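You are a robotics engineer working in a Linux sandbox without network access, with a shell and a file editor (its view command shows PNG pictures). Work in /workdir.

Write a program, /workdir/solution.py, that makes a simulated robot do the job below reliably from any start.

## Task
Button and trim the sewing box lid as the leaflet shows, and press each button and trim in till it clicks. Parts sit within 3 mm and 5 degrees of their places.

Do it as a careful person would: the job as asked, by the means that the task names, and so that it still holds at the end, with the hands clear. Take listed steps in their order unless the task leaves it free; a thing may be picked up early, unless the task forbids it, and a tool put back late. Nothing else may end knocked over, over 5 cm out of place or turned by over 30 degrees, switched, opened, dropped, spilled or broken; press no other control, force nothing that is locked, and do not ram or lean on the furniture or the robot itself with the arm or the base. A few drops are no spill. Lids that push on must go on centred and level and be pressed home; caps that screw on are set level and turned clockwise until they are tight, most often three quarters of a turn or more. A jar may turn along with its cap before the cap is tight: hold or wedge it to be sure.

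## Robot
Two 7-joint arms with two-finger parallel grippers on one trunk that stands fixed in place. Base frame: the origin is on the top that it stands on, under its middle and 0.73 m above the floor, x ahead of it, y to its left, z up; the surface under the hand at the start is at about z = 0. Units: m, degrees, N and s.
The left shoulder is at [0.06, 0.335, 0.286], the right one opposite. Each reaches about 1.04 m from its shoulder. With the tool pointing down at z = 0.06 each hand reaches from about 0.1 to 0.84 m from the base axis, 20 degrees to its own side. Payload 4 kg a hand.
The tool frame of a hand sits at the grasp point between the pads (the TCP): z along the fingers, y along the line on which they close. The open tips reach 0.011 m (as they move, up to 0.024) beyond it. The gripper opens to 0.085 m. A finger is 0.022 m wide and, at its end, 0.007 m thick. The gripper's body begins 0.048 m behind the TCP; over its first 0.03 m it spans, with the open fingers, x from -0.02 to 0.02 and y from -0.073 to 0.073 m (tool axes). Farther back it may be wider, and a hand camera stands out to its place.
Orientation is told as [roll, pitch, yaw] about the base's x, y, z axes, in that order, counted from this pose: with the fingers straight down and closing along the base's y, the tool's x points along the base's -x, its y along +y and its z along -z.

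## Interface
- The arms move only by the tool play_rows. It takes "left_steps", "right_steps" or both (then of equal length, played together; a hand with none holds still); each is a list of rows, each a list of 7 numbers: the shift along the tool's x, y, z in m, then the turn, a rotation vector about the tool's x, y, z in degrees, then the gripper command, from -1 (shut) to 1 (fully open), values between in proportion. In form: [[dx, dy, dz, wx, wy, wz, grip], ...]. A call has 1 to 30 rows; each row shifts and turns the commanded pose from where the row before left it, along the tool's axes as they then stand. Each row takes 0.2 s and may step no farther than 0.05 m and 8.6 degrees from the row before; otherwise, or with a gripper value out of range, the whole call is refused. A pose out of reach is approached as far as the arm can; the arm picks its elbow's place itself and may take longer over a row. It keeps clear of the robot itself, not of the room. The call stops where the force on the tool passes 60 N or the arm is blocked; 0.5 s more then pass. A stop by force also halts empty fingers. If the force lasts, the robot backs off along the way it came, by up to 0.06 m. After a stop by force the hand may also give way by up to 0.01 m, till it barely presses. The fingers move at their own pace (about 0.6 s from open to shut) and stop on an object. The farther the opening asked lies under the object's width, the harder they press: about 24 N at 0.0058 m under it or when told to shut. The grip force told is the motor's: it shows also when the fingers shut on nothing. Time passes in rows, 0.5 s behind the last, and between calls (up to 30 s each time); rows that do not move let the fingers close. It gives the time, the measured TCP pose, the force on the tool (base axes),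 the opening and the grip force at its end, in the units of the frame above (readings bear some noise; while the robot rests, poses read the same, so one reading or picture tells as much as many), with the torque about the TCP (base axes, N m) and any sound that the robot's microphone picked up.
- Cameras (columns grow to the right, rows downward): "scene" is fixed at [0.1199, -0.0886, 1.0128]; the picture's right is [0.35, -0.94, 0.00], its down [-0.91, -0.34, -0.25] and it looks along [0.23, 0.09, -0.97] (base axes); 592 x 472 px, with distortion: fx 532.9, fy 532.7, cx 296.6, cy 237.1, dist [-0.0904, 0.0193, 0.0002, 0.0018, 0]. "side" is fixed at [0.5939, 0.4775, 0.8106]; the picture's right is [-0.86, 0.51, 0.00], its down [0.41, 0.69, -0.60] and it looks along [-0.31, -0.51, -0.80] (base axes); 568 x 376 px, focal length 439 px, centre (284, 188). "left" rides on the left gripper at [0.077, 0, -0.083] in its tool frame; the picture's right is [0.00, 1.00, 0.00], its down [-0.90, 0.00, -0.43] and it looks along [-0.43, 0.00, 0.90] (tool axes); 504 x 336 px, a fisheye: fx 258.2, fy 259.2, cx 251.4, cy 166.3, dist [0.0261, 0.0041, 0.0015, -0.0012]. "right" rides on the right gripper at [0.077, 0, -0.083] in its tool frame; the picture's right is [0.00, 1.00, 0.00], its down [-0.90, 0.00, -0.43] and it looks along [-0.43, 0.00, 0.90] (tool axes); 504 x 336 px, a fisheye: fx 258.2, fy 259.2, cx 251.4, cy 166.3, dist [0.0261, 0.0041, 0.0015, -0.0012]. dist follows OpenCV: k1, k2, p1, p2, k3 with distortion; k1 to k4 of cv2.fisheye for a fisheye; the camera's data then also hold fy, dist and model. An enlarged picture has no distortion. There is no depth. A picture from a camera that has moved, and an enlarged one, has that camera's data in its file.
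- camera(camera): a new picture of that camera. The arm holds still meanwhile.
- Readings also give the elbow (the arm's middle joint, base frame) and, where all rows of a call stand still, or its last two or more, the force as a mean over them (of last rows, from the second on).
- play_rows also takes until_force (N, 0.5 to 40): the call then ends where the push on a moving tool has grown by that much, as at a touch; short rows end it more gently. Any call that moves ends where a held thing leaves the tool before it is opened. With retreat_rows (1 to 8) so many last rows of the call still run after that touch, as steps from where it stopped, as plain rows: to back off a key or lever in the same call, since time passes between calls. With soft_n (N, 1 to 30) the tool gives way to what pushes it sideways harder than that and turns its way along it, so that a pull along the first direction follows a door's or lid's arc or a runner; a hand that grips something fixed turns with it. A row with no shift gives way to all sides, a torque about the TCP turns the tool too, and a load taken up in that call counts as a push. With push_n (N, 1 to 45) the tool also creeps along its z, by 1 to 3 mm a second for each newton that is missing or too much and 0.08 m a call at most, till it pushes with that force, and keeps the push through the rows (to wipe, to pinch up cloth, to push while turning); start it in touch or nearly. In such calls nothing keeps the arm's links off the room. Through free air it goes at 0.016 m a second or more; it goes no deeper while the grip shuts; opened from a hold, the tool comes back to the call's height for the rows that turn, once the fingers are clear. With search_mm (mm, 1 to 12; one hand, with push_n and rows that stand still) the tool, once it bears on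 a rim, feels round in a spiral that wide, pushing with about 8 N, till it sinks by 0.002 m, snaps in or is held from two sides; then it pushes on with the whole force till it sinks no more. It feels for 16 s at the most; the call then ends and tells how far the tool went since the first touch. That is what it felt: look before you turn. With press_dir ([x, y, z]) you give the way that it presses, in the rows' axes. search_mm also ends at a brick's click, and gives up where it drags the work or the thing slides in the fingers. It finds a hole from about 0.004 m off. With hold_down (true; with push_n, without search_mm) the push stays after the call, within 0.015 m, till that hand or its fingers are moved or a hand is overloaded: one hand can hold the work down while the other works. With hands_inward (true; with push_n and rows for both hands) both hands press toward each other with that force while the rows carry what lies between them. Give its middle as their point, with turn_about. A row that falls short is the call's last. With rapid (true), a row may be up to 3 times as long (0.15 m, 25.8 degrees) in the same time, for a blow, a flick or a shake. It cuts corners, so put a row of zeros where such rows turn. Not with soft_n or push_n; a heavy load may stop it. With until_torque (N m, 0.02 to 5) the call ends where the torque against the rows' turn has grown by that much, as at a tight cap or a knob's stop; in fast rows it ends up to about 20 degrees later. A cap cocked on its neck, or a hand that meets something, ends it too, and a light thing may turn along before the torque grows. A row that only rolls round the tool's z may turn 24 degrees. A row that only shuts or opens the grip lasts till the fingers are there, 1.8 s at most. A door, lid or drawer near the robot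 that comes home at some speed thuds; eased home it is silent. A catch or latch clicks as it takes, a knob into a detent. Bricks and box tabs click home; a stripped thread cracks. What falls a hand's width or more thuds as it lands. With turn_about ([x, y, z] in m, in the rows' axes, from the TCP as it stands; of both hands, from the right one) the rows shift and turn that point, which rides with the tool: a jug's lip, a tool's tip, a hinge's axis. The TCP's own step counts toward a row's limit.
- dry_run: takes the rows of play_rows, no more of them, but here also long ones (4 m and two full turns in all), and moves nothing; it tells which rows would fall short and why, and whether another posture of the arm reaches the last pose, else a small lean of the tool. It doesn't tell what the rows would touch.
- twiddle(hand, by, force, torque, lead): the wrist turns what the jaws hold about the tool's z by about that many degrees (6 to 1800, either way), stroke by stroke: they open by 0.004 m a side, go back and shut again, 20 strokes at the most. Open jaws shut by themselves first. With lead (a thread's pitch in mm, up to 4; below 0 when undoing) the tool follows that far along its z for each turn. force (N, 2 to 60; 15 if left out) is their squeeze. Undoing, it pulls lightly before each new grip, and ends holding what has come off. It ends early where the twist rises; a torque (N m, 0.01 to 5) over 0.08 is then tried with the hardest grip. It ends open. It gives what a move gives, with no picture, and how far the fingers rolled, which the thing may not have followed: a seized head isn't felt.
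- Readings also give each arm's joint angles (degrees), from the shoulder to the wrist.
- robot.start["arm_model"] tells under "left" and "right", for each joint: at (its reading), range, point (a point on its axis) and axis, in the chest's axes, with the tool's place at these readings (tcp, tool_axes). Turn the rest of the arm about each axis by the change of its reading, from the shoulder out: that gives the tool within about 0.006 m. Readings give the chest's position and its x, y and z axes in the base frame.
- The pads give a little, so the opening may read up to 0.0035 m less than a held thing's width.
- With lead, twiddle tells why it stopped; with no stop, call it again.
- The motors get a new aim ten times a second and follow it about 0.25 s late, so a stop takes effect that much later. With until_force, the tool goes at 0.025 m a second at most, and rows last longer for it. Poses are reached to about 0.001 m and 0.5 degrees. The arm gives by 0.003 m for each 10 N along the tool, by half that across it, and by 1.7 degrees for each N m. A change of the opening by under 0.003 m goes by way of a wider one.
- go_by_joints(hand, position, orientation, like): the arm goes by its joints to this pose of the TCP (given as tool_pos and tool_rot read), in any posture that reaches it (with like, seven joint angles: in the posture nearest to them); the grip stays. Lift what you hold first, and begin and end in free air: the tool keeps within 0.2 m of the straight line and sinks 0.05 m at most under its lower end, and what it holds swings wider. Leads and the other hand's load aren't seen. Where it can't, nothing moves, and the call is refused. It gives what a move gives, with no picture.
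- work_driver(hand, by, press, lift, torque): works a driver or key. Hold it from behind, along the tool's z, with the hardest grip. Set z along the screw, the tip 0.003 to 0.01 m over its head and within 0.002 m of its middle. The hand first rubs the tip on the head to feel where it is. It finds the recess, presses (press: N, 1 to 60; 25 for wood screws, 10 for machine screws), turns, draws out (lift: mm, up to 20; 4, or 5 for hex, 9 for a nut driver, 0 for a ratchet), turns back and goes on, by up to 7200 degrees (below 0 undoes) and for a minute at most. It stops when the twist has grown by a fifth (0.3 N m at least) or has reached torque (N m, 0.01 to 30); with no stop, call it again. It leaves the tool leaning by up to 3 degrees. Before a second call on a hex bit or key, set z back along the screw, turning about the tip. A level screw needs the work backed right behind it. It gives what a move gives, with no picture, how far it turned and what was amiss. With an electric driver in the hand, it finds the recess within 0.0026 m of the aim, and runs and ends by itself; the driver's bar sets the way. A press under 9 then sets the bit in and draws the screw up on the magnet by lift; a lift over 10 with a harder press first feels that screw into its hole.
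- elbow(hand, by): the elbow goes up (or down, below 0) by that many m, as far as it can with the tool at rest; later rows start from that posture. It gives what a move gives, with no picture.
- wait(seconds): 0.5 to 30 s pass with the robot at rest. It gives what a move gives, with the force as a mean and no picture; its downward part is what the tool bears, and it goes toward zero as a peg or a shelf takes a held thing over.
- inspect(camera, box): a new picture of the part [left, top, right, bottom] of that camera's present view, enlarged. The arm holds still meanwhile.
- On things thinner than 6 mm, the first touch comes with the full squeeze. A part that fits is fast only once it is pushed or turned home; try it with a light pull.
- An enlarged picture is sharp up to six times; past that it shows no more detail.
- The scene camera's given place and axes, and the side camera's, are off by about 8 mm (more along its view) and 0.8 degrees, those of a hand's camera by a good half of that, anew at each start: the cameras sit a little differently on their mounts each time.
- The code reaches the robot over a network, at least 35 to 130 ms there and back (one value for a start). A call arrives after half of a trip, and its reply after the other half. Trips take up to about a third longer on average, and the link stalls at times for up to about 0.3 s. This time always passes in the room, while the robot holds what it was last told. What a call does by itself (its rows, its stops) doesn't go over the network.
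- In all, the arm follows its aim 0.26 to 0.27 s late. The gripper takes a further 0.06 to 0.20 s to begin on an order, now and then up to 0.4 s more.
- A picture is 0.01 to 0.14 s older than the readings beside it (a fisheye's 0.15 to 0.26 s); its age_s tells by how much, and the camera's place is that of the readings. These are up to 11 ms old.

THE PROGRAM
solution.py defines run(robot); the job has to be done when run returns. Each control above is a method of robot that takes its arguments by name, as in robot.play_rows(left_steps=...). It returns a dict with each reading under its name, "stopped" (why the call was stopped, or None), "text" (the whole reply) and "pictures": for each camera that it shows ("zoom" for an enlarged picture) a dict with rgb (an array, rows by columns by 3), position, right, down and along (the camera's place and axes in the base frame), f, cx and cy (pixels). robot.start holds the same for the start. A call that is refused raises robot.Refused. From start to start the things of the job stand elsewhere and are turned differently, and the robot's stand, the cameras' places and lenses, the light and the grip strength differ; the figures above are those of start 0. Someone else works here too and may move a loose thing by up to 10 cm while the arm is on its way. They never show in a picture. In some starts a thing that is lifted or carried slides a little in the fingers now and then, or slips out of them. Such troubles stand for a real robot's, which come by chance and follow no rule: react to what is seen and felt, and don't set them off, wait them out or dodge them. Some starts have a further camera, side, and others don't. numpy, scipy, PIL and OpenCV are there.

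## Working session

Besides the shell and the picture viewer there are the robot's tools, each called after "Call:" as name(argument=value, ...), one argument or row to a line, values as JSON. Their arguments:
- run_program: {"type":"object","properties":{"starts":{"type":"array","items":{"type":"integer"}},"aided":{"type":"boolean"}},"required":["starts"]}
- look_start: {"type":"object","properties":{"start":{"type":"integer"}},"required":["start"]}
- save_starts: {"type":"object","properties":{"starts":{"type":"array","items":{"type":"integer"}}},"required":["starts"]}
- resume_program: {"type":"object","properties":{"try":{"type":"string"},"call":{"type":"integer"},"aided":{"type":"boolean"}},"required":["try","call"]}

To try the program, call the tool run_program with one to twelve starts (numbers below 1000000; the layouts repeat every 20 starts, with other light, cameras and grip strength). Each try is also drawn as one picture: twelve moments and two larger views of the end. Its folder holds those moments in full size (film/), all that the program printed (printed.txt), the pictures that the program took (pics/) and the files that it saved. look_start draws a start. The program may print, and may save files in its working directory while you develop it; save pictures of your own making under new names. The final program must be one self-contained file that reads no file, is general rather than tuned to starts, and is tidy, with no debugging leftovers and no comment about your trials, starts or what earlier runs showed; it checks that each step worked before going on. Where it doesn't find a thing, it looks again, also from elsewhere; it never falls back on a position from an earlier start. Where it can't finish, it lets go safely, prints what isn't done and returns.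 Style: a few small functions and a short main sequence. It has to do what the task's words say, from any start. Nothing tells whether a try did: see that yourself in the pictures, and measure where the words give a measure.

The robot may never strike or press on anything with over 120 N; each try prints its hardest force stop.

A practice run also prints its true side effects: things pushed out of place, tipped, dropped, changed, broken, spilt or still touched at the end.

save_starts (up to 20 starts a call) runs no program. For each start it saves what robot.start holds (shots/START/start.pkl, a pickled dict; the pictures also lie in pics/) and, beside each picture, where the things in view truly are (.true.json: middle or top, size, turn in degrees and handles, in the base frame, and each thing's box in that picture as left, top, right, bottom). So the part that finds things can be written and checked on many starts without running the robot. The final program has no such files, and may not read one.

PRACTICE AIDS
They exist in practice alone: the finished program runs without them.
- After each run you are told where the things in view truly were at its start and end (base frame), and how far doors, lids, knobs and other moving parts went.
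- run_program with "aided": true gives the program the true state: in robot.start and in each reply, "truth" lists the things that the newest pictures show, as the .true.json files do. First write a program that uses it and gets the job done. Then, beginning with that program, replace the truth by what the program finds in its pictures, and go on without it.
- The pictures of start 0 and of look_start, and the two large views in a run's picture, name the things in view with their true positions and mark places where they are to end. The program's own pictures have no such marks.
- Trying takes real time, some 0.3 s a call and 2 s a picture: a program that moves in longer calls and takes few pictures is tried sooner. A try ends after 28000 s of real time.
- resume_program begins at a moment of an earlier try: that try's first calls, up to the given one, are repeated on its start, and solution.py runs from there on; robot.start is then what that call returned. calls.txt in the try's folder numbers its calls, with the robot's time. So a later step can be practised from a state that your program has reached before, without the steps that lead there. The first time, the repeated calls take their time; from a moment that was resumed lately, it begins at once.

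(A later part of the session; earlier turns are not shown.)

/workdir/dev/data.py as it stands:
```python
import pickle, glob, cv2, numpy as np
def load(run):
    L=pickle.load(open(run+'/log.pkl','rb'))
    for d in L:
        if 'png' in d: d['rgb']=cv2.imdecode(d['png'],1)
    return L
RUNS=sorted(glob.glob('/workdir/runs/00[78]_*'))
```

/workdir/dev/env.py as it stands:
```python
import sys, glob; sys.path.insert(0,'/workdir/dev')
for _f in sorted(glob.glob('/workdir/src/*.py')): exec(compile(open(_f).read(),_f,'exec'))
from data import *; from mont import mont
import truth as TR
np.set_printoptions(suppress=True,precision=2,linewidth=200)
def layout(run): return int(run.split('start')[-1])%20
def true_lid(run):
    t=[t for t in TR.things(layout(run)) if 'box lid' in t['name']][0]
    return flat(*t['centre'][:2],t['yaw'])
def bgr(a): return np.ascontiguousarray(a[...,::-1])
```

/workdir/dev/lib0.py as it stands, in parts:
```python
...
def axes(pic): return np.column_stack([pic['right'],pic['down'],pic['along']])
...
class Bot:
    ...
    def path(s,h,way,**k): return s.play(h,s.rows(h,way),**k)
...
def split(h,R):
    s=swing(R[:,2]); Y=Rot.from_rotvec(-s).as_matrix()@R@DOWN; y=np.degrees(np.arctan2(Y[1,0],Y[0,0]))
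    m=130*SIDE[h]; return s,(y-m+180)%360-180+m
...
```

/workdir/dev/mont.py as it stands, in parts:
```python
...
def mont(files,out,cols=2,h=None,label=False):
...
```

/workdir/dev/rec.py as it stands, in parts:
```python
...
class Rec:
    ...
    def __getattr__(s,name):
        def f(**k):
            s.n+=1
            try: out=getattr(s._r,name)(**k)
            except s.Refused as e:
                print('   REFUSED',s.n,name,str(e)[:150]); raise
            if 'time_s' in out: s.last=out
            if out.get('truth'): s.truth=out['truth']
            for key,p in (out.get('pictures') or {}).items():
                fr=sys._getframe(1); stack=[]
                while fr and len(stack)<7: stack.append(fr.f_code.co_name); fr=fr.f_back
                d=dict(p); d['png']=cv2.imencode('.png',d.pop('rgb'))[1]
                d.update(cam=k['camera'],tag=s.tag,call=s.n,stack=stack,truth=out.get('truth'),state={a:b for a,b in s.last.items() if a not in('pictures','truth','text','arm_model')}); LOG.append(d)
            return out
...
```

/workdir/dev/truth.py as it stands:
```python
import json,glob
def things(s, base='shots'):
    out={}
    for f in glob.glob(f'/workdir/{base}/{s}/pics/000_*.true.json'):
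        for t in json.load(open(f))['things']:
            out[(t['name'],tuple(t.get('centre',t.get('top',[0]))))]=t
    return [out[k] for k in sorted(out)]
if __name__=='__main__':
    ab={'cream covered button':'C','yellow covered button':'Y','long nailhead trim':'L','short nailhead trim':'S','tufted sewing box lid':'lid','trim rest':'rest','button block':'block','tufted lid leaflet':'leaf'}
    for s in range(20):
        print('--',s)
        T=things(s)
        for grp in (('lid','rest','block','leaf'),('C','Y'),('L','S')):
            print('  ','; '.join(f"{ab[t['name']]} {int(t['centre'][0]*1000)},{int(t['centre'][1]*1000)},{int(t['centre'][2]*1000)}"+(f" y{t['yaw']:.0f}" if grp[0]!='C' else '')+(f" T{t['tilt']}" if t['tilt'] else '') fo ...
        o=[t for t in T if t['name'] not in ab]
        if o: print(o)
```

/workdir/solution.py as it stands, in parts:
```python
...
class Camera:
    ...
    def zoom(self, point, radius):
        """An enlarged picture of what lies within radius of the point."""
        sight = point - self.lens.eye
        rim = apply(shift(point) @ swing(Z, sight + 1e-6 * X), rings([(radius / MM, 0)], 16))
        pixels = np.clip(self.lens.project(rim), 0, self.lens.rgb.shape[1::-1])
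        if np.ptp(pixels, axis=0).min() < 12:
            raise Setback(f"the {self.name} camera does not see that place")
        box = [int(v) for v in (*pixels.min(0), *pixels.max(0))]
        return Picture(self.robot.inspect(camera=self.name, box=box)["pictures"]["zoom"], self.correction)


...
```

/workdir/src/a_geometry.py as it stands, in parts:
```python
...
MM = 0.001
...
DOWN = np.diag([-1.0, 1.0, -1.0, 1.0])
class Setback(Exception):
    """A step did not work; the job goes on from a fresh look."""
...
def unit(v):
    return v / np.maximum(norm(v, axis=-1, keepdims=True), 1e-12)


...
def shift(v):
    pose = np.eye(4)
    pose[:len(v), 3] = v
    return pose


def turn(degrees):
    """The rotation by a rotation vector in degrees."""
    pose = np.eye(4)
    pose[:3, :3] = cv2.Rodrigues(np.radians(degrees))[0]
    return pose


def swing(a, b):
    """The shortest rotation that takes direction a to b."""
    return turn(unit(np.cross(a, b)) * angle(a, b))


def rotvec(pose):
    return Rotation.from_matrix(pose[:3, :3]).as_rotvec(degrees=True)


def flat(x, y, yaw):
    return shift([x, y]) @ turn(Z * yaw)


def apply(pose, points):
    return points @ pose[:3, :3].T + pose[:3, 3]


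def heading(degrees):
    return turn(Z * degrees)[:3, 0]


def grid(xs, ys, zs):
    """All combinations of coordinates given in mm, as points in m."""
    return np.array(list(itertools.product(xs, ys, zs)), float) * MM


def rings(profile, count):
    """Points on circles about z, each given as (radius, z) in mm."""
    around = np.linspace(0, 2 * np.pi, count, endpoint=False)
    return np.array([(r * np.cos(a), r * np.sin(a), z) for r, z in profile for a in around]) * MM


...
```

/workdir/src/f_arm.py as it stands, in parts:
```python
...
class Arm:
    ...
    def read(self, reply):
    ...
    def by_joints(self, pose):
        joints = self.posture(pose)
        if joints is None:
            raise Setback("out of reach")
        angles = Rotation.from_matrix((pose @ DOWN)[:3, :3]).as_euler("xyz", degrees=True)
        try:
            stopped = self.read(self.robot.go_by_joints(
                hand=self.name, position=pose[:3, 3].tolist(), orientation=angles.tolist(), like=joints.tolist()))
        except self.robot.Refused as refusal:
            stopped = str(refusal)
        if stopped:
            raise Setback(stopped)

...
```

```bash
cd /workdir
cat > src/c_picture.py <<'E'
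# ---------------------------------------------------------------- pictures

def shades(rgb):
    """Log brightness and the log ratios R/G and G/B, which shadows leave as they are."""
    r, g, b = cv2.split(np.log(cv2.GaussianBlur(np.float32(rgb), (0, 0), 1) + 3))
    return np.dstack([(r + g) / 2, r - g, g - b])


def ramp(image, zero, one):
    return np.float32(np.clip((image - zero) / (one - zero), 0, 1))


class Picture:
    def __init__(self, data):
        self.rgb = data["rgb"]
        self.pose = shift(data["position"])
        self.pose[:3, :3] = np.column_stack([data["right"], data["down"], data["along"]])
        self.focal = np.array([data["f"], data.get("fy", data["f"])])
        self.centre = np.array([data["cx"], data["cy"]]) - 0.5
        self.model, self.dist = data.get("model"), data.get("dist")
        tints, self.cast = shades(self.rgb[::3, ::3]).reshape(-1, 3) * [0, 1, 1], np.zeros(3)
        for spread in (0.2, 0.12, 0.08):
            self.cast = np.median([self.cast, *tints[norm(tints - self.cast, axis=1) < spread][::5]], 0)

    @property
    def eye(self):
        return self.pose[:3, 3]

    def project(self, points):
        q = (points - self.eye) @ self.pose[:3, :3]
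        xy = q[..., :2] / np.maximum(q[..., 2:], 1e-3)
        r = np.maximum(norm(xy, axis=-1, keepdims=True), 1e-9)
        if self.model:
            t = np.arctan(r) if self.model == "fisheye" else r
            xy = xy * t / r * (1 + self.dist[0] * t ** 2 + self.dist[1] * t ** 4)
        return xy * self.focal + self.centre


class Camera:
    def __init__(self, robot, name):
        self.robot, self.name = robot, name
        self.view = Picture(robot.camera(camera=name)["pictures"][name])

    def zoom(self, point, radius):
        """An enlarged picture of what lies within radius of the point."""
        rim = apply(facing(point, self.view.eye), rings([(radius / MM, 0)], 16))
        pixels = np.clip(self.view.project(rim), 0, self.view.rgb.shape[1::-1])
        if np.ptp(pixels, axis=0).min() < 12:
            raise Setback(f"the {self.name} camera does not see that place")
        box = [int(v) for v in (*pixels.min(0), *pixels.max(0))]
        return Picture(self.robot.inspect(camera=self.name, box=box)["pictures"]["zoom"])


class Patch:
    """A square of a picture, redrawn true to scale in the xy plane of a pose."""

    def __init__(self, picture, pose, reach, step):
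        self.eye, self.pose, self.step, self.middle = picture.eye, pose, step, round(reach / step)
        self.points = self.place(np.dstack(np.meshgrid(*[np.arange(2 * self.middle + 1)] * 2)))
        pixels = np.float32(picture.project(self.points))
        self.seen = ((pixels > 0) & (pixels + 1 < picture.rgb.shape[1::-1])).all(-1)
        rgb = cv2.remap(np.float32(picture.rgb), pixels, None, cv2.INTER_LINEAR, None, cv2.BORDER_REPLICATE)
        self.light, self.red, self.yellow = cv2.split(np.float32(shades(rgb) - picture.cast))

    def place(self, pixels):
        return ((pixels - self.middle) * self.step) @ self.pose[:3, :2].T + self.pose[:3, 3]

    def pixels(self, points):
        eye, points = apply(inv(self.pose), self.eye), apply(inv(self.pose), points)
        return (eye + (points - eye) * eye[2] / (eye[2] - points[..., 2:]))[..., :2] / self.step + self.middle

    def disc(self, radius):
        ticks = np.arange(-int(radius / self.step), int(radius / self.step) + 1)
        return np.uint8(np.hypot(ticks, ticks[:, None]) < radius / self.step)

    def spots(self, mask, radius):
        """For each pixel, how well the mask there makes a lone disc, up to 1."""
        inner, outer = self.disc(radius), self.disc(1.5 * radius)
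        within, around = (cv2.filter2D(np.float32(mask * self.seen), -1, np.float32(d)) for d in (inner, outer))
        return within / inner.sum() - (around - within) / (outer.sum() - inner.sum())

    def peak(self, image):
        weights = np.maximum(image - 0.7 * image.max(), 0) + 1e-12
        return np.tensordot(weights, self.points) / weights.sum()

    def rectangles(self, mask):
        """Pose, length, width and filled share of the rectangle round each region."""
        for contour in cv2.findContours(np.uint8(mask & self.seen), cv2.RETR_EXTERNAL, cv2.CHAIN_APPROX_SIMPLE)[0]:
            middle, (a, b), yaw = cv2.minAreaRect(contour)
            if min(a, b) > 3:
                pose = shift(self.place(np.array(middle))) @ turn(Z * (yaw + 90 * (b > a)))
                yield pose, max(a, b) * self.step, min(a, b) * self.step, cv2.contourArea(contour) / (a * b)

    def edges(self):
        """Complex numbers: up to 1 in size on any clear edge, at twice the angle of its normal."""
        slopes = [weight * (cv2.Sobel(channel, cv2.CV_32F, 1, 0) + 1j * cv2.Sobel(channel, cv2.CV_32F, 0, 1))
                  for weight, channel in ((1, self.light), (4, self.red), (4, self.yellow))]
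        strongest = ndimage.maximum_filter(sum(abs(s) ** 2 for s in slopes), 5)
        return sum(s ** 2 for s in slopes) / (strongest + 0.04) * self.seen


E
python3 - <<'E'
s=open('/workdir/src/a_geometry.py').read()
s=s.replace('''def rotvec(pose):''','''def facing(point, eye):
    """A pose at the point whose z looks at the eye."""
    return shift(point) @ swing(Z, eye - point + 1e-6 * X)


def rotvec(pose):''')
open('/workdir/src/a_geometry.py','w').write(s)
E
cat > dev/t_cal.py <<'E'
exec(open('dev/env.py').read())
def tool(st,n):
    p=shift(st[n+'_tool_pos']); p[:3,:3]=Rotation.from_euler('xyz',st[n+'_tool_rot'],degrees=True).as_matrix(); return p@DOWN
H=np.vstack([grid([-70,0,70],[-42,42],[27.5]),grid([-35,35],[0],[27.5]),grid([-92,92],[-83,83],[26]),grid([-118,118],[-50,50],[26])])
RAD=[7.5*MM]*8+[3.6*MM]*8
def coarse(p,guess,reach=0.3):
    P=Patch(p,shift([*guess[:2],0.03]),reach,1.5*MM)
    c=[(abs(a-.21)+abs(b-.14),pose,a,b,f) for pose,a,b,f in P.rectangles(P.red<-0.35)]
    return min(c,key=lambda x:x[0])
OBS={}; sc=[]; ZM=[]
for r in RUNS:
    L=load(r); TL=true_lid(r)
    for n in ('left','right'):
        obs=[]
        for d in L:
            if d['tag']=='cal' and d['cam']==n:
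                p=Picture(d); e,pose,a,b,f=coarse(p,TL[:2,3]); pose[2,3]=0
                ZM.append(rotvec(inv(tool(d['state'],n))@p.pose))
                if pose[:3,0]@TL[:3,0]<0: pose=pose@turn(Z*180)
                for k,h in enumerate(apply(pose,H)):
                    P=Patch(p,shift(h),RAD[k]+6*MM,0.3*MM)
                    m=ramp(P.red,-0.5,-0.1) if k<8 else ramp(np.median(P.light)-P.light,0.05,0.35)
                    s=P.spots(m,RAD[k])*(norm(P.points-h,axis=-1)<6*MM); sc.append(s.max())
                    if s.max()>0.4: obs.append((p.pose,tool(d['state'],n),k,unit(apply(inv(p.pose),P.peak(s))),s.max()))
        OBS[r,n]=obs
sc=np.array(sc).reshape(-1,16); print(np.percentile(sc[:,:8],[0,50]),np.percentile(sc[:,8:],[0,2,10,50]))
print(np.mean(ZM,0),np.std(ZM,0))
pickle.dump(OBS,open('dev/obs.pkl','wb'))
E
python3 dev/t_cal.py; python3 dev/t_cal2.py | tail -19
```

```text
[0.61 0.86] [0.46 0.64 0.71 0.81]
[-19.99 -19.99  88.36] [0.06 0.06 0.06]
[ 0.34  0.26  0.03  0.98  0.22  0.22 -0.06 -0.54  0.15  0.11  0.04  0.64  0.17  0.11 -0.02  0.82]
[0.63 0.47 0.24 0.86 0.41 0.37 0.23 0.84 0.24 0.26 0.25 1.21 0.25 0.3  0.25 1.13]
L-R told [0.33 0.24] read [0.16 0.1 ]
[-70.  -42.   27.5] [-0.11 -0.19] [0.13 0.09] 0.6
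[-70.   42.   27.5] [-0.05 -0.04] [0.1 0.1] 0.3
[  0.  -42.   27.5] [ 0.08 -0.14] [0.1  0.09] 0.4
[ 0.  42.  27.5] [-0.02 -0.02] [0.09 0.11] 0.4
[ 70.  -42.   27.5] [-0.04 -0.09] [0.12 0.1 ] 0.5
[70.  42.  27.5] [ 0.07 -0.01] [0.11 0.13] 0.4
[-35.    0.   27.5] [-0.01 -0.07] [0.09 0.1 ] 0.4
[35.   0.  27.5] [ 0.04 -0.09] [0.1  0.11] 0.3
[-92. -83.  26.] [0.14 0.46] [0.19 0.29] 1.3
[-92.  83.  26.] [0.15 0.33] [0.22 0.25] 0.9
[ 92. -83.  26.] [-0.06  0.35] [0.2  0.24] 0.8
[92. 83. 26.] [-0.08  0.22] [0.22 0.31] 1.1
[-118.  -50.   26.] [0.18 0.56] [0.2  0.33] 1.6
[-118.   50.   26.] [0.16 0.29] [0.18 0.25] 1.0
[118. -50.  26.] [-0.15  0.35] [0.23 0.31] 0.9
[118.  50.  26.] [-0.13  0.43] [0.24 0.36] 1.1
```

```bash
cd /workdir; cat > src/b_parts.py <<'E'
# ---------------------------------------------------------------- the kit

@dataclass(frozen=True, eq=False)
class Kind:
    name: str
    colour: str
    body: np.ndarray  # the corners of its convex body
    tips: np.ndarray  # the tips of its pins

    @property
    def is_button(self):
        return len(self.tips) == 1

    @property
    def size(self):
        return np.ptp(self.body, axis=0)

    def middle(self, pose):
        return apply(pose, -Z * self.size[2] / 2)


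HEAD = rings([(11, 0), (11, -8.5), (7, -11.7), (3, -13)], 32)
YELLOW = Kind("yellow button", "yellow", HEAD, grid([0], [0], [14]))
CREAM = Kind("cream button", "cream", HEAD, grid([0], [0], [14]))
LONG = Kind("long trim", "orange", grid([-124, 124], [-7, 7], [0, -10]), grid([-92, 92], [0], [9]))
SHORT = Kind("short trim", "orange", grid([-74.5, 74.5], [-7, 7], [0, -10]), grid([-50, 50], [0], [9]))


class Seat:
    """The place of one part, in the lid's frame."""

    def __init__(self, kind, x, y, yaw=0):
        self.kind, self.done = kind, False
        self.pose = shift(np.array([x, y, 28 if kind.is_button else 26]) * MM) @ turn(Z * yaw) @ DOWN
        self.holes = apply(self.pose, kind.tips * [1, 1, 0])


def leaflet_steps():
    return [[Seat(YELLOW, x, y) for x, y in ((0, -42), (0, 42), (-35, 0), (35, 0))],
            [Seat(CREAM, x, y) for x in (-70, 70) for y in (-42, 42)],
            [Seat(LONG, 0, y) for y in (-83, 83)],
            [Seat(SHORT, x, 0, 90) for x in (-118, 118)]]


E
cat > src/d_lid.py <<'E'
# ---------------------------------------------------------------- the lid in pictures

def find_pad(picture, around):
    """A rough pose of the lid, from its teal pad."""
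    patch = Patch(picture, shift([*around[:2], 30 * MM]), 0.5, 1.5 * MM)
    for pose, length, width, filled in patch.rectangles(patch.red < -0.35):
        if abs(length - 0.206) < 0.018 and abs(width - 0.136) < 0.014 and filled > 0.75:
            return flat(*pose[:2, 3], rotvec(pose)[2] % 180)
    raise Setback("the lid is not in view")


def find_holes(picture, lid, seats):
    """Each open hole as its place on the lid and its line of sight in the camera's axes."""
    for seat in seats:
        radius = 7.5 * MM if seat.kind.is_button else 3.6 * MM
        for hole in seat.holes:
            patch = Patch(picture, lid @ shift(hole), radius + 6 * MM, 0.3 * MM)
            brass, dark = ramp(patch.red, -0.5, -0.1), ramp(np.median(patch.light) - patch.light, 0.05, 0.35)
            score = patch.spots(brass if seat.kind.is_button else dark, radius)
            found = patch.peak(score)
            if score.max() > 0.55 and norm(found - patch.pose[:3, 3]) < 6 * MM:
                yield hole, apply(inv(picture.pose), found)


def fit_lid(pictures, around, seats):
    """The lid's pose and, from several pictures, the error of their camera's mount."""
    rough = [find_pad(picture, around) for picture in pictures]
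    found = [(p.pose, *hole) for p, lid in zip(pictures, rough) for hole in find_holes(p, lid, seats)]
    if len(found) < 2 * len(pictures):
        raise Setback("the lid's holes are not in view")
    cameras, holes, sights = map(np.array, zip(*found))

    def poses(x):
        return rough[-1] @ flat(x[0] * MM, x[1] * MM, x[2]), shift(x[3:6] * MM) @ turn(x[6:])

    def misses(x):
        lid, error = poses(x)
        seen = ((inv(cameras @ error) @ lid) @ np.c_[holes, np.ones(len(holes))][..., None])[:, :3, 0]
        return np.r_[np.cross(seen, unit(sights)).ravel() / MM, x[3:] * (0.01 if len(pictures) > 1 else 1000)]

    fit = least_squares(misses, np.zeros(9), loss="soft_l1", f_scale=0.2)
    if np.median(abs(fit.fun[:-6])) > 0.5:
        raise Setback("the lid's holes do not agree")
    return poses(fit.x)


E
cat >> dev/env.py <<'E'
def tool(st,n):
    p=shift(st[n+'_tool_pos']); p[:3,:3]=Rotation.from_euler('xyz',st[n+'_tool_rot'],degrees=True).as_matrix(); return p@DOWN
import os
CAL=pickle.load(open('/workdir/dev/cal.pkl','rb')) if os.path.exists('/workdir/dev/cal.pkl') else {}
def pic(run,d):
    p=Picture(d)
    if 'pose' in d: p.pose=d['pose']
    elif (run,d['cam']) in CAL: p.pose=tool(d['state'],d['cam'])@CAL[run,d['cam']]
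    return p
KIND={'yellow covered button':YELLOW,'cream covered button':CREAM,'long nailhead trim':LONG,'short nailhead trim':SHORT}
E
python3 - <<'E'
exec(open('dev/env.py').read())
seats=sum(leaflet_steps(),[])
for r in RUNS:
    L=load(r); TL=true_lid(r)
    for n in ('left','right'):
        V=[d for d in L if d['tag']=='cal' and d['cam']==n]; d0=[d for d in L if d['cam']==n][0]
        mount=inv(tool(d0['state'],n))@Picture(d0).pose; P=[Picture(d) for d in V]
        for p,d in zip(P,V): p.pose=tool(d['state'],n)@mount
        lid,err=fit_lid(P,TL[:3,3],seats); CAL[r,n]=mount@err; CAL[r]=lid
        one=[]
        for p in P:
            p.pose=p.pose@err; one.append([(fit_lid([p],TL[:3,3],s)[0]@shift([.118,0,0])-lid@shift([.118,0,0]))[:2,3]*1000 for s in (seats,seats[-1:])])
        print(r[-7:],n[0],(lid-TL)[:2,3]*1000,err[:3,3]*1000,np.abs(one).max(0).ravel())
pickle.dump(CAL,open('dev/cal.pkl','wb'))
E
```

```text
_start0 l [ 0.7  -0.01] [ 0.46  0.3  10.66] [0.22 0.12 0.68 0.25]
_start0 r [0.56 0.08] [ 0.56 -5.06 -9.3 ] [0.32 0.08 0.71 0.3 ]
_start1 l [0.47 0.22] [-0.57  4.23  3.54] [0.15 0.1  0.36 0.18]
_start1 r [0.46 0.31] [ 2.26 -1.48  4.04] [0.12 0.12 0.27 0.08]
_start5 l [ 0.34 -0.09] [ 2.15 -0.41  2.  ] [0.43 0.08 0.94 0.23]
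_start5 r [ 0.37 -0.03] [-0.7  -1.07 -6.94] [0.24 0.08 0.57 0.23]
_start7 l [0.44 0.14] [-3.33 -5.11 -5.22] [0.19 0.12 0.5  0.12]
_start7 r [0.47 0.01] [-5.25 -1.88 -2.36] [0.29 0.22 0.48 0.27]
start23 l [0.04 0.21] [ 3.15 -0.25 -3.19] [0.35 0.2  0.75 0.2 ]
start23 r [0.24 0.08] [ 2.88  3.28 -6.  ] [0.3  0.13 0.51 0.13]
start28 l [0.38 0.01] [1.75 1.13 6.13] [0.43 0.25 0.99 0.37]
start28 r [0.27 0.07] [ 1.29 -4.2  -7.24] [0.19 0.16 0.62 0.26]
start29 l [0.06 0.03] [ 0.56 -3.22  8.8 ] [0.27 0.18 0.47 0.27]
start29 r [0.05 0.02] [ 0.68  4.02 -4.24] [0.3  0.08 0.33 0.06]
start30 l [0.21 0.16] [ 1.67 -4.5   4.05] [0.14 0.17 0.67 0.22]
start30 r [0.05 0.26] [ 1.06 -0.5  -6.17] [0.16 0.12 0.58 0.17]
start32 l [0.36 0.15] [-3.11 -0.68 -3.19] [0.27 0.15 0.49 0.22]
start32 r [ 0.49 -0.09] [-4.6  -1.5   1.89] [0.09 0.14 0.29 0.17]
start33 l [-0.05 -0.4 ] [ 1.87 -3.03  6.2 ] [0.13 0.23 0.37 0.36]
start33 r [ 0.15 -0.54] [ 0.91  2.46 -6.55] [0.21 0.1  0.6  0.24]
start34 l [0.56 0.05] [-5.47 -1.99 -3.45] [0.32 0.17 0.61 0.32]
start34 r [ 0.35 -0.1 ] [-0.6   1.16 -6.37] [0.32 0.16 0.67 0.14]
start36 l [-0.04 -0.23] [-4.5  -3.04  2.04] [0.2  0.07 0.54 0.11]
start36 r [-0.05 -0.22] [ 2.09 -1.91  2.3 ] [0.21 0.15 0.56 0.13]
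start38 l [0.51 0.48] [ 2.48 -5.83  3.24] [0.18 0.13 0.53 0.13]
start38 r [0.67 0.44] [-3.07  0.15 -0.82] [0.25 0.11 0.4  0.07]
start39 l [ 0.74 -0.11] [-0.88 -2.23  1.4 ] [0.16 0.23 0.74 0.31]
start39 r [ 0.65 -0.11] [-1.15 -4.17  0.57] [0.17 0.06 0.82 0.08]
```

```bash
cd /workdir; python3 - <<'E'
exec(open('dev/env.py').read())
def show(p,pose,reach,step):
    P=Patch(p,pose,reach,step); im=cv2.remap(p.rgb,np.float32(p.project(P.points)),None,cv2.INTER_CUBIC).astype(float)
    return P,bgr(np.clip(im*110/im.mean(),0,255).astype(np.uint8))
ims=[]
for i,k in ((6,0),(7,0),(2,0),(7,1)):
    r=RUNS[i]; d=[d for d in load(r) if d['tag'] and d['tag'][0]=='btn' and d['tag'][1]['tilt']>80][k]; p=pic(r,d)
    P,im=show(p,facing(np.array(d['tag'][1]['centre']),p.eye),20*MM,0.1*MM)
    for g in range(0,401,50): im[g,::4]=255; im[::4,g]=255
    ims.append(im)
for i,k,s in ((7,1,1),(7,2,-1),(10,1,1),(10,2,-1)):
    r=RUNS[i]; d=[d for d in load(r) if d['tag'] and d['tag'][0]=='trim'][k]; p=pic(r,d); t=d['tag'][1]
    P,im=show(p,facing(np.array(t['centre'])+s*heading(t['yaw']+90)*0.06,p.eye),20*MM,0.1*MM); ims.append(im); print(t)
mont(ims,'dev/a.png',4)
E
```

```text
{'name': 'short nailhead trim', 'centre': [0.265, -0.482, 0.013], 'size': [0.014, 0.149, 0.019], 'yaw': 111.0, 'tilt': 4, 'foot_top_z': [-0.002, 0.027]}
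{'name': 'short nailhead trim', 'centre': [0.265, -0.482, 0.013], 'size': [0.014, 0.149, 0.019], 'yaw': 111.0, 'tilt': 4, 'foot_top_z': [-0.002, 0.027]}
{'name': 'short nailhead trim', 'centre': [0.358, -0.415, 0.01], 'size': [0.014, 0.149, 0.019], 'yaw': 96.0, 'tilt': 180, 'foot_top_z': [0.0, 0.02]}
{'name': 'short nailhead trim', 'centre': [0.358, -0.415, 0.01], 'size': [0.014, 0.149, 0.019], 'yaw': 96.0, 'tilt': 180, 'foot_top_z': [0.0, 0.02]}
```

View /workdir/dev/a.png

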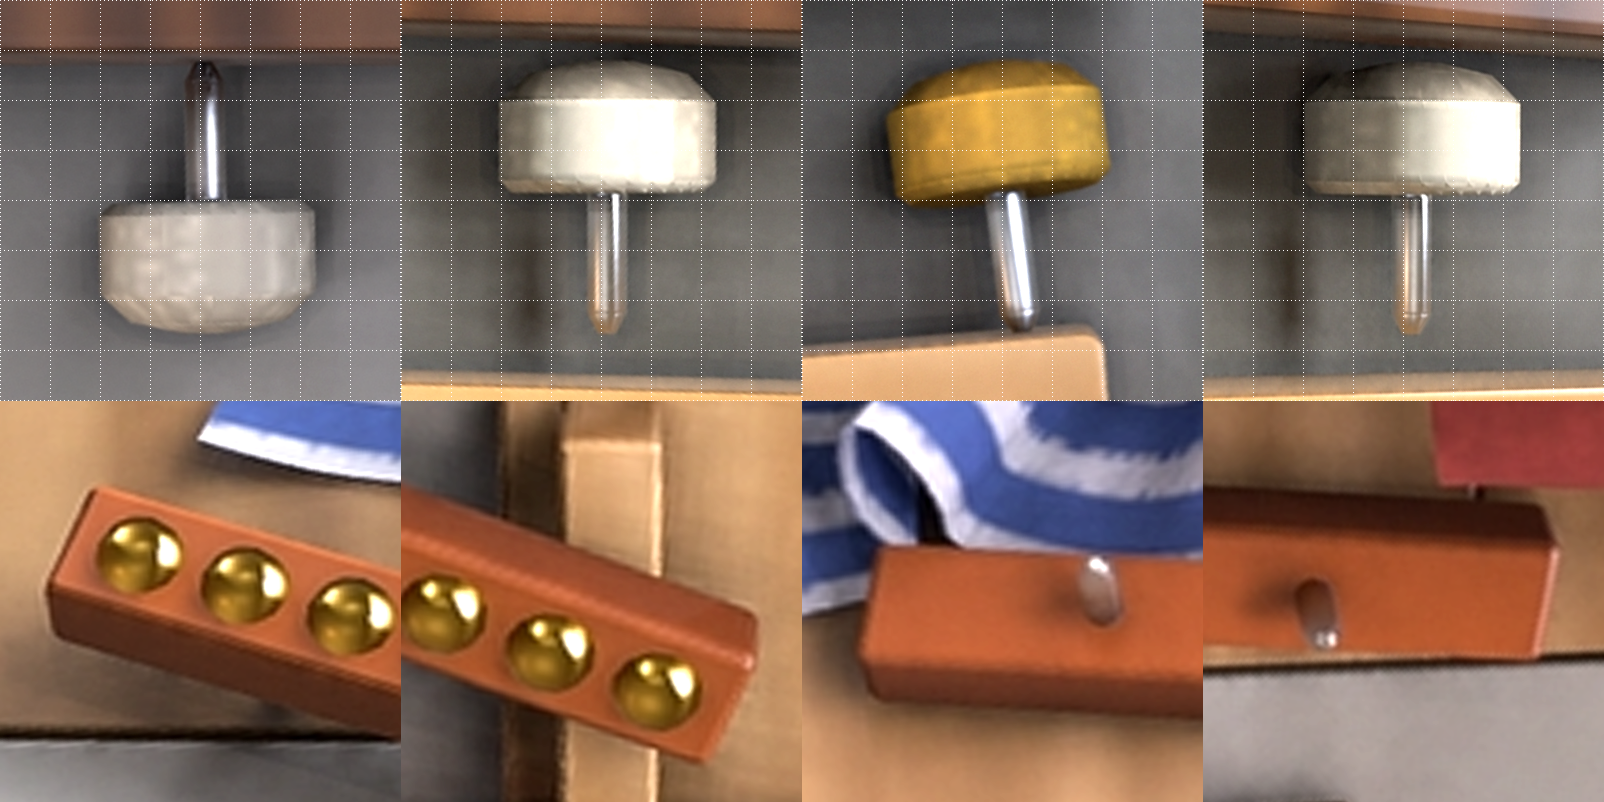

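```bash
cd /workdir; sed -i 's/^HEAD = .*/HEAD = rings([(9.8, 0), (10.8, -1.2), (10.8, -9.3), (8.2, -11.6), (3.5, -13)], 32)/' src/b_parts.py; python3 - <<'E'
exec(open('dev/env.py').read())
# chroma histograms: all pixels (grey), yellow buttons, cream buttons, trims
Hs={k:np.zeros((600,600)) for k in ('all','y','c','t')}
def add(k,u,v): Hs[k]+=np.histogram2d(v.ravel(),u.ravel(),600,[[-0.6,2.4],[-1.2,1.8]])[0]
for r in RUNS:
    for d in load(r):
        if not d['tag']: continue
        p=pic(r,d)
        if d['tag']=='scene' or d['tag'][0] in('trim','wide'):
            s=shades(p.rgb)-p.cast; add('all',s[::2,::2,1],s[::2,::2,2])
        if d['tag'][0] in('wide',):
            t=d['tag'][1]
            if t['tilt']<20:
                P=Patch(p,shift(np.array(t['centre'])+Z*.009),6*MM,0.5*MM); add(t['name'][0],P.red,P.yellow)
        if d['tag'][0]=='trim':
            t=d['tag'][1]; P=Patch(p,shift(np.array(t['centre'])+Z*(.005 if t['tilt']<90 else -.005))@turn(Z*(t['yaw']+90*('short' in t['name']))),60*MM,0.5*MM)
            add('t',P.red[108:133],P.yellow[108:133])
n=lambda h:np.log1p(h)/np.log1p(h).max()
A=np.dstack([n(Hs['all'])]*3); B=np.dstack([n(Hs['c']),n(Hs['y']),n(Hs['t'])])
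ims=[]
for im in (A,B):
    im=np.ascontiguousarray((im**0.7*255).astype(np.uint8))
    for v in np.arange(-1.2,2.4,0.2):
        x=int(round((v+1.2)*200)); y=int(round((v+.6)*200))
        if 0<=x<600: im[::5,x]=(0,255,255); cv2.putText(im,f'{v:.1f}',(x,10),0,.35,(0,255,255))
        if 0<=y<600: im[y,::5]=(0,255,255); cv2.putText(im,f'{v:.1f}',(0,y),0,.35,(0,255,255))
    ims.append(im)
mont(ims,'dev/a.png',2,800)
E
```

```text
(no output)
```

View /workdir/dev/a.png

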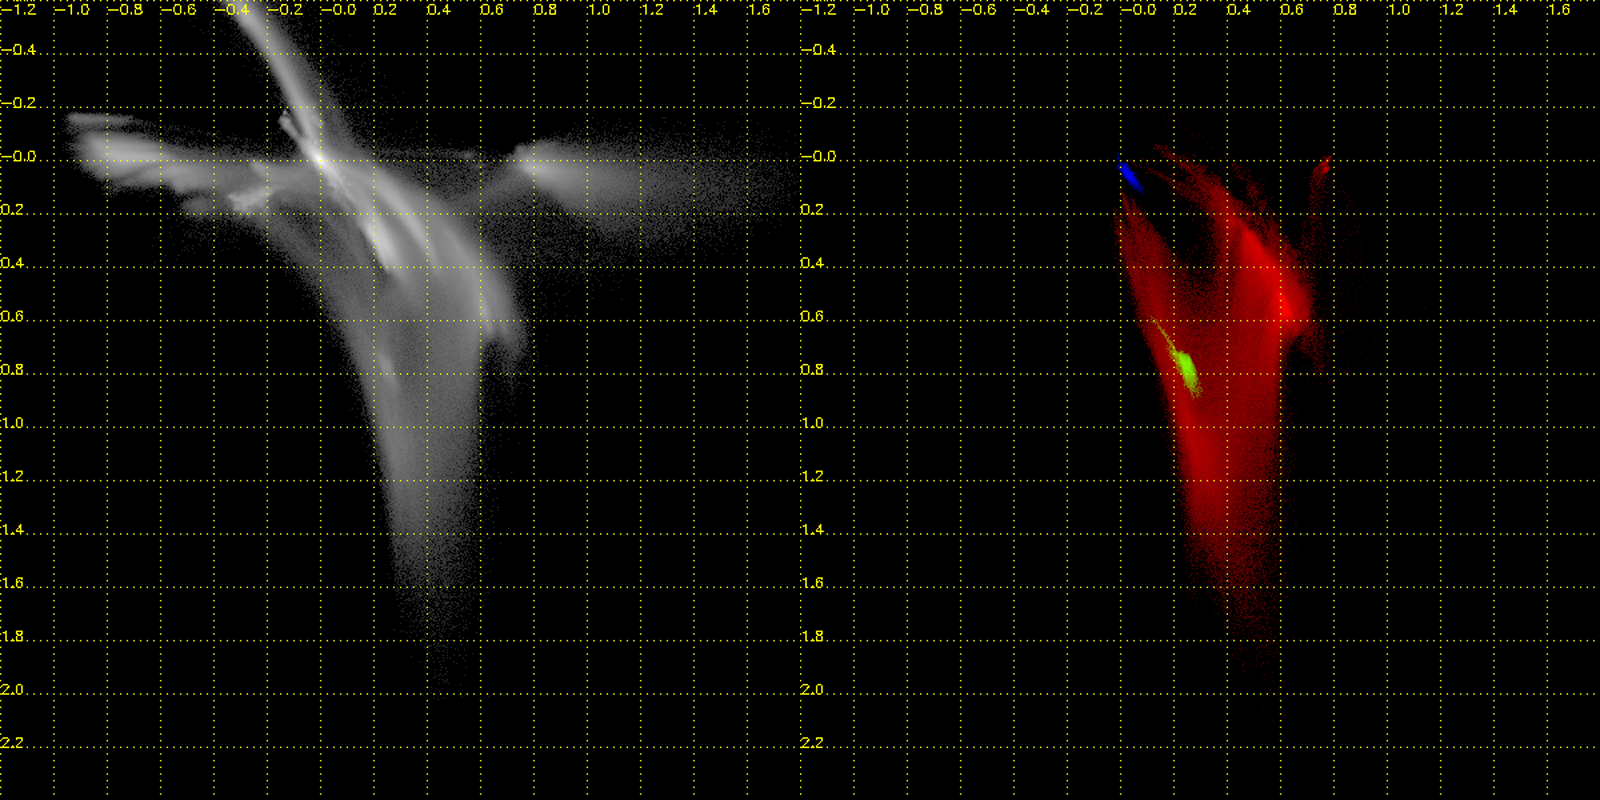

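```bash
cd /workdir; cat > src/b_parts.py <<'E'
# ---------------------------------------------------------------- the kit

class Kind:
    """A kind of part: a convex body, its pins, and marks whose outlines show in pictures."""

    def __init__(self, name, body, tips, marks):
        self.name, self.body, self.tips = name, body, tips
        self.size = np.ptp(body, axis=0)
        self.is_button = len(tips) == 1
        pin = rings([(2, -tips[0, 2] / MM), (2, -2), (1, 0)], 8)
        self.marks = marks + [pin + tip for tip in tips]

    def middle(self, pose):
        return apply(pose, -Z * self.size[2] / 2)


def button(colour):
    profile = [(9.8, 0), (10.8, -1.2), (10.8, -9.3), (8.2, -11.6), (3.5, -13)]
    creases = [rings([(10.3, -0.4)], 32), rings([(10.5, -9.5)], 32)]
    return Kind(f"{colour} button", rings(profile, 32), grid([0], [0], [14]), creases)


def trim(name, half, pin, nails):
    faces = [grid([-half, half], [-7, 7], [z]) for z in (0, -10)]
    heads = [rings([(4.3, -10.5)], 12) + X * x * MM for x in nails]
    return Kind(f"{name} trim", np.vstack(faces), grid([-pin, pin], [0], [9]), faces + heads)


YELLOW, CREAM = button("yellow"), button("cream")
LONG, SHORT = trim("long", 124, 92, (-30, -6, 6, 30)), trim("short", 74.5, 50, (-30, -6, 6, 30))


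class Seat:
    """The place of one part, in the lid's frame."""

    def __init__(self, kind, x, y, yaw=0):
        self.kind, self.done = kind, False
        self.pose = shift(np.array([x, y, 28 if kind.is_button else 26]) * MM) @ turn(Z * yaw) @ DOWN
        self.holes = apply(self.pose, kind.tips * [1, 1, 0])


def leaflet_steps():
    return [[Seat(YELLOW, x, y) for x, y in ((0, -42), (0, 42), (-35, 0), (35, 0))],
            [Seat(CREAM, x, y) for x in (-70, 70) for y in (-42, 42)],
            [Seat(LONG, 0, y) for y in (-83, 83)],
            [Seat(SHORT, x, 0, 90) for x in (-118, 118)]]


E
cat > src/e_find.py <<'E'
# ---------------------------------------------------------------- parts in pictures

def greyness(patch):
    return ramp(np.hypot(patch.red - 0.03, patch.yellow - 0.04), 0.2, 0.13) * patch.seen


def coloured(patch, kind):
    """From 0 to 1, how well each pixel has the colour of that kind of part."""
    if kind is YELLOW:
        return ramp(patch.yellow - patch.red, 0.2, 0.35) * ramp(patch.red, 0, 0.1)
    if kind is CREAM:
        return greyness(patch)
    return ramp(patch.red + patch.yellow / 2, 0.5, 0.72) * ramp(patch.yellow - patch.red / 4, 0, 0.1)


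def button_sightings(patch, kind):
    mask = coloured(patch, kind)
    if kind is CREAM:  # a little lighter and warmer than the grey table round it
        tone, blur = patch.light + 2 * (patch.red + patch.yellow), 15 * MM / patch.step
        table = ndimage.gaussian_filter(tone * mask, blur) / (ndimage.gaussian_filter(mask, blur) + 1e-6)
        mask = mask * ramp(tone - table, 0.03, 0.2)
    return patch.spots(mask, 10.5 * MM), np.zeros(mask.shape)


def trim_sightings(patch, kind):
    """For each pixel, how well a bar of the trim's size is centred there, and at which yaw."""
    def moved(image, distance, axis):
        return np.roll(image, round(distance / patch.step), axis)

    mask, length, scores = coloured(patch, kind) * patch.seen, kind.size[0], []
    for yaw in range(0, 180, 2):
        upright = cv2.getRotationMatrix2D((patch.middle, patch.middle), yaw, 1)
        band = cv2.blur(cv2.warpAffine(mask, upright, mask.shape), [round(s * MM / patch.step) | 1 for s in (24, 7)])
        ridge = band - (moved(band, 14 * MM, 0) + moved(band, -14 * MM, 0)) / 2
        along = [moved(ridge, d, 1) for d in np.linspace(-1, 1, 9) * (length / 2 - 12 * MM)]
        beyond = [moved(ridge, side * (length / 2 + 14 * MM), 1) for side in (-1, 1)]
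        score = np.mean(along, 0) - np.std(along, 0) - np.max(beyond, 0).clip(0)
        scores.append(cv2.warpAffine(score, upright, mask.shape, flags=cv2.WARP_INVERSE_MAP))
    return np.max(scores, 0), 2.0 * np.argmax(scores, 0)


def sightings(picture, kind, around, reach):
    """(score, rough pose of its middle) for whatever looks like such a part, the best first."""
    patch = Patch(picture, shift(around), reach + kind.size[0] / 2, 1 * MM if kind.is_button else 1.5 * MM)
    scores, yaws = (button_sightings if kind.is_button else trim_sightings)(patch, kind)
    found = []
    while scores.max() > 0.3:
        best = np.unravel_index(scores.argmax(), scores.shape)
        found.append((scores[best], shift(patch.points[best]) @ turn(Z * yaws[best]) @ DOWN))
        scores[(abs(apply(inv(found[-1][1]), patch.points)) < kind.size / 2 + 6 * MM).all(-1)] = 0
    return found


E
cat > dev/t_sight.py <<'E'
exec(open('dev/env.py').read())
import time
for r in RUNS:
    L=load(r); T=[t for t in TR.things(layout(r)) if t['name'] in KIND]; lid=true_lid(r)
    V=[d for d in L if d['tag']=='scene']; C=[np.array([x,lid[1,3]+y,.02]) for x in (.2,.48) for y in (.3,0,-.3)]
    out=r[-7:]; t0=time.time()
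    for kind in (YELLOW,CREAM,LONG,SHORT):
        tt=[np.array(t['centre'][:2]) for t in T if KIND[t['name']] is kind]; best=np.zeros(len(tt)); fp=[]
        for d,c in zip(V,C):
            for s,pose in sightings(pic(r,d),kind,c,0.2):
                e=norm(tt-pose[:2,3],axis=1)
                if e.min()<0.03: best[e.argmin()]=max(best[e.argmin()],s)
                else: fp.append((round(float(s),2),*(pose[:2,3]*1000).astype(int).tolist()))
        out+=f' | {kind.name[0]} {best.min():.2f} n{len(fp)} {sorted(fp)[::-1][:2]}'.replace(', ',',')
    print(out,round(time.time()-t0))
E
python3 dev/t_sight.py
```

```text
_start0 | y 0.80 n6 [(0.32,588,-225),(0.32,325,-105)] | c 0.82 n106 [(0.59,269,411),(0.53,269,269)] | l 0.50 n0 [] | s 0.00 n7 [(0.83,468,-162),(0.78,320,-329)] 6
_start1 | y 0.00 n14 [(0.95,468,-11),(0.94,468,-10)] | c 0.00 n79 [(0.93,89,-105),(0.91,470,-215)] | l 0.37 n3 [(0.68,303,-356),(0.48,309,-441)] | s 0.00 n12 [(0.9,370,-521),(0.88,365,-521)] 5
_start5 | y 0.63 n19 [(0.48,688,324),(0.39,387,-166)] | c 0.83 n114 [(0.63,6,-264),(0.52,357,-686)] | l 0.00 n0 [] | s 0.38 n4 [(0.46,335,-447),(0.45,297,-329)] 6
_start7 | y 0.61 n9 [(0.37,679,-340),(0.35,405,-294)] | c 0.76 n60 [(0.5,650,119),(0.49,580,55)] | l 0.81 n0 [] | s 0.77 n14 [(0.64,330,-247),(0.63,435,-244)] 6
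start23 | y 0.84 n17 [(0.65,691,-152),(0.45,418,-385)] | c 0.87 n68 [(0.58,350,-659),(0.52,512,-72)] | l 0.00 n0 [] | s 0.80 n8 [(0.74,400,-341),(0.64,378,-423)] 7
start28 | y 0.86 n13 [(0.43,431,-335),(0.42,387,-335)] | c 0.83 n81 [(0.51,539,-329),(0.49,131,386)] | l 0.53 n0 [] | s 0.71 n6 [(0.54,489,-117),(0.53,501,-220)] 7
start29 | y 0.89 n26 [(0.58,691,310),(0.41,388,-102)] | c 0.70 n78 [(0.5,677,248),(0.49,519,-377)] | l 0.60 n0 [] | s 0.70 n9 [(0.7,391,-336),(0.62,293,-332)] 7
start30 | y 0.00 n12 [(0.95,130,53),(0.94,195,23)] | c 0.00 n133 [(0.87,454,-59),(0.86,454,-59)] | l 0.00 n3 [(0.44,297,-347),(0.34,285,-426)] | s 0.70 n9 [(0.83,375,-423),(0.79,372,-344)] 6
start32 | y 0.90 n17 [(0.39,369,-159),(0.39,325,-123)] | c 0.91 n61 [(0.6,269,-468),(0.57,667,-473)] | l 0.72 n0 [] | s 0.75 n7 [(0.78,387,-367),(0.77,384,-367)] 6
start33 | y 0.68 n9 [(0.39,617,-241),(0.39,617,-241)] | c 0.79 n132 [(0.57,352,304),(0.56,352,303)] | l 0.57 n1 [(0.41,348,-246)] | s 0.71 n11 [(0.61,334,-251),(0.6,329,-251)] 6
start34 | y 0.84 n13 [(0.38,330,-8),(0.36,329,-8)] | c 0.78 n98 [(0.57,62,-17),(0.54,550,28)] | l 0.72 n0 [] | s 0.76 n9 [(0.59,341,-244),(0.57,342,-241)] 6
start36 | y 0.92 n6 [(0.46,411,-269),(0.31,688,-74)] | c 0.84 n99 [(0.58,302,-287),(0.53,621,-189)] | l 0.42 n2 [(0.45,345,-233),(0.37,345,-313)] | s 0.85 n8 [(0.63,384,-310),(0.62,389,-228)] 6
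start38 | y 0.88 n25 [(0.45,679,318),(0.42,395,-386)] | c 0.82 n86 [(0.53,507,-398),(0.52,677,241)] | l 0.00 n0 [] | s 0.68 n8 [(0.63,294,-344),(0.61,297,-344)] 7
start39 | y 0.82 n12 [(0.38,610,-313),(0.37,610,-314)] | c 0.00 n114 [(0.71,473,202),(0.53,613,-264)] | l 0.51 n1 [(0.38,296,-330)] | s 0.79 n9 [(0.55,363,-404),(0.53,291,-412)] 7
```

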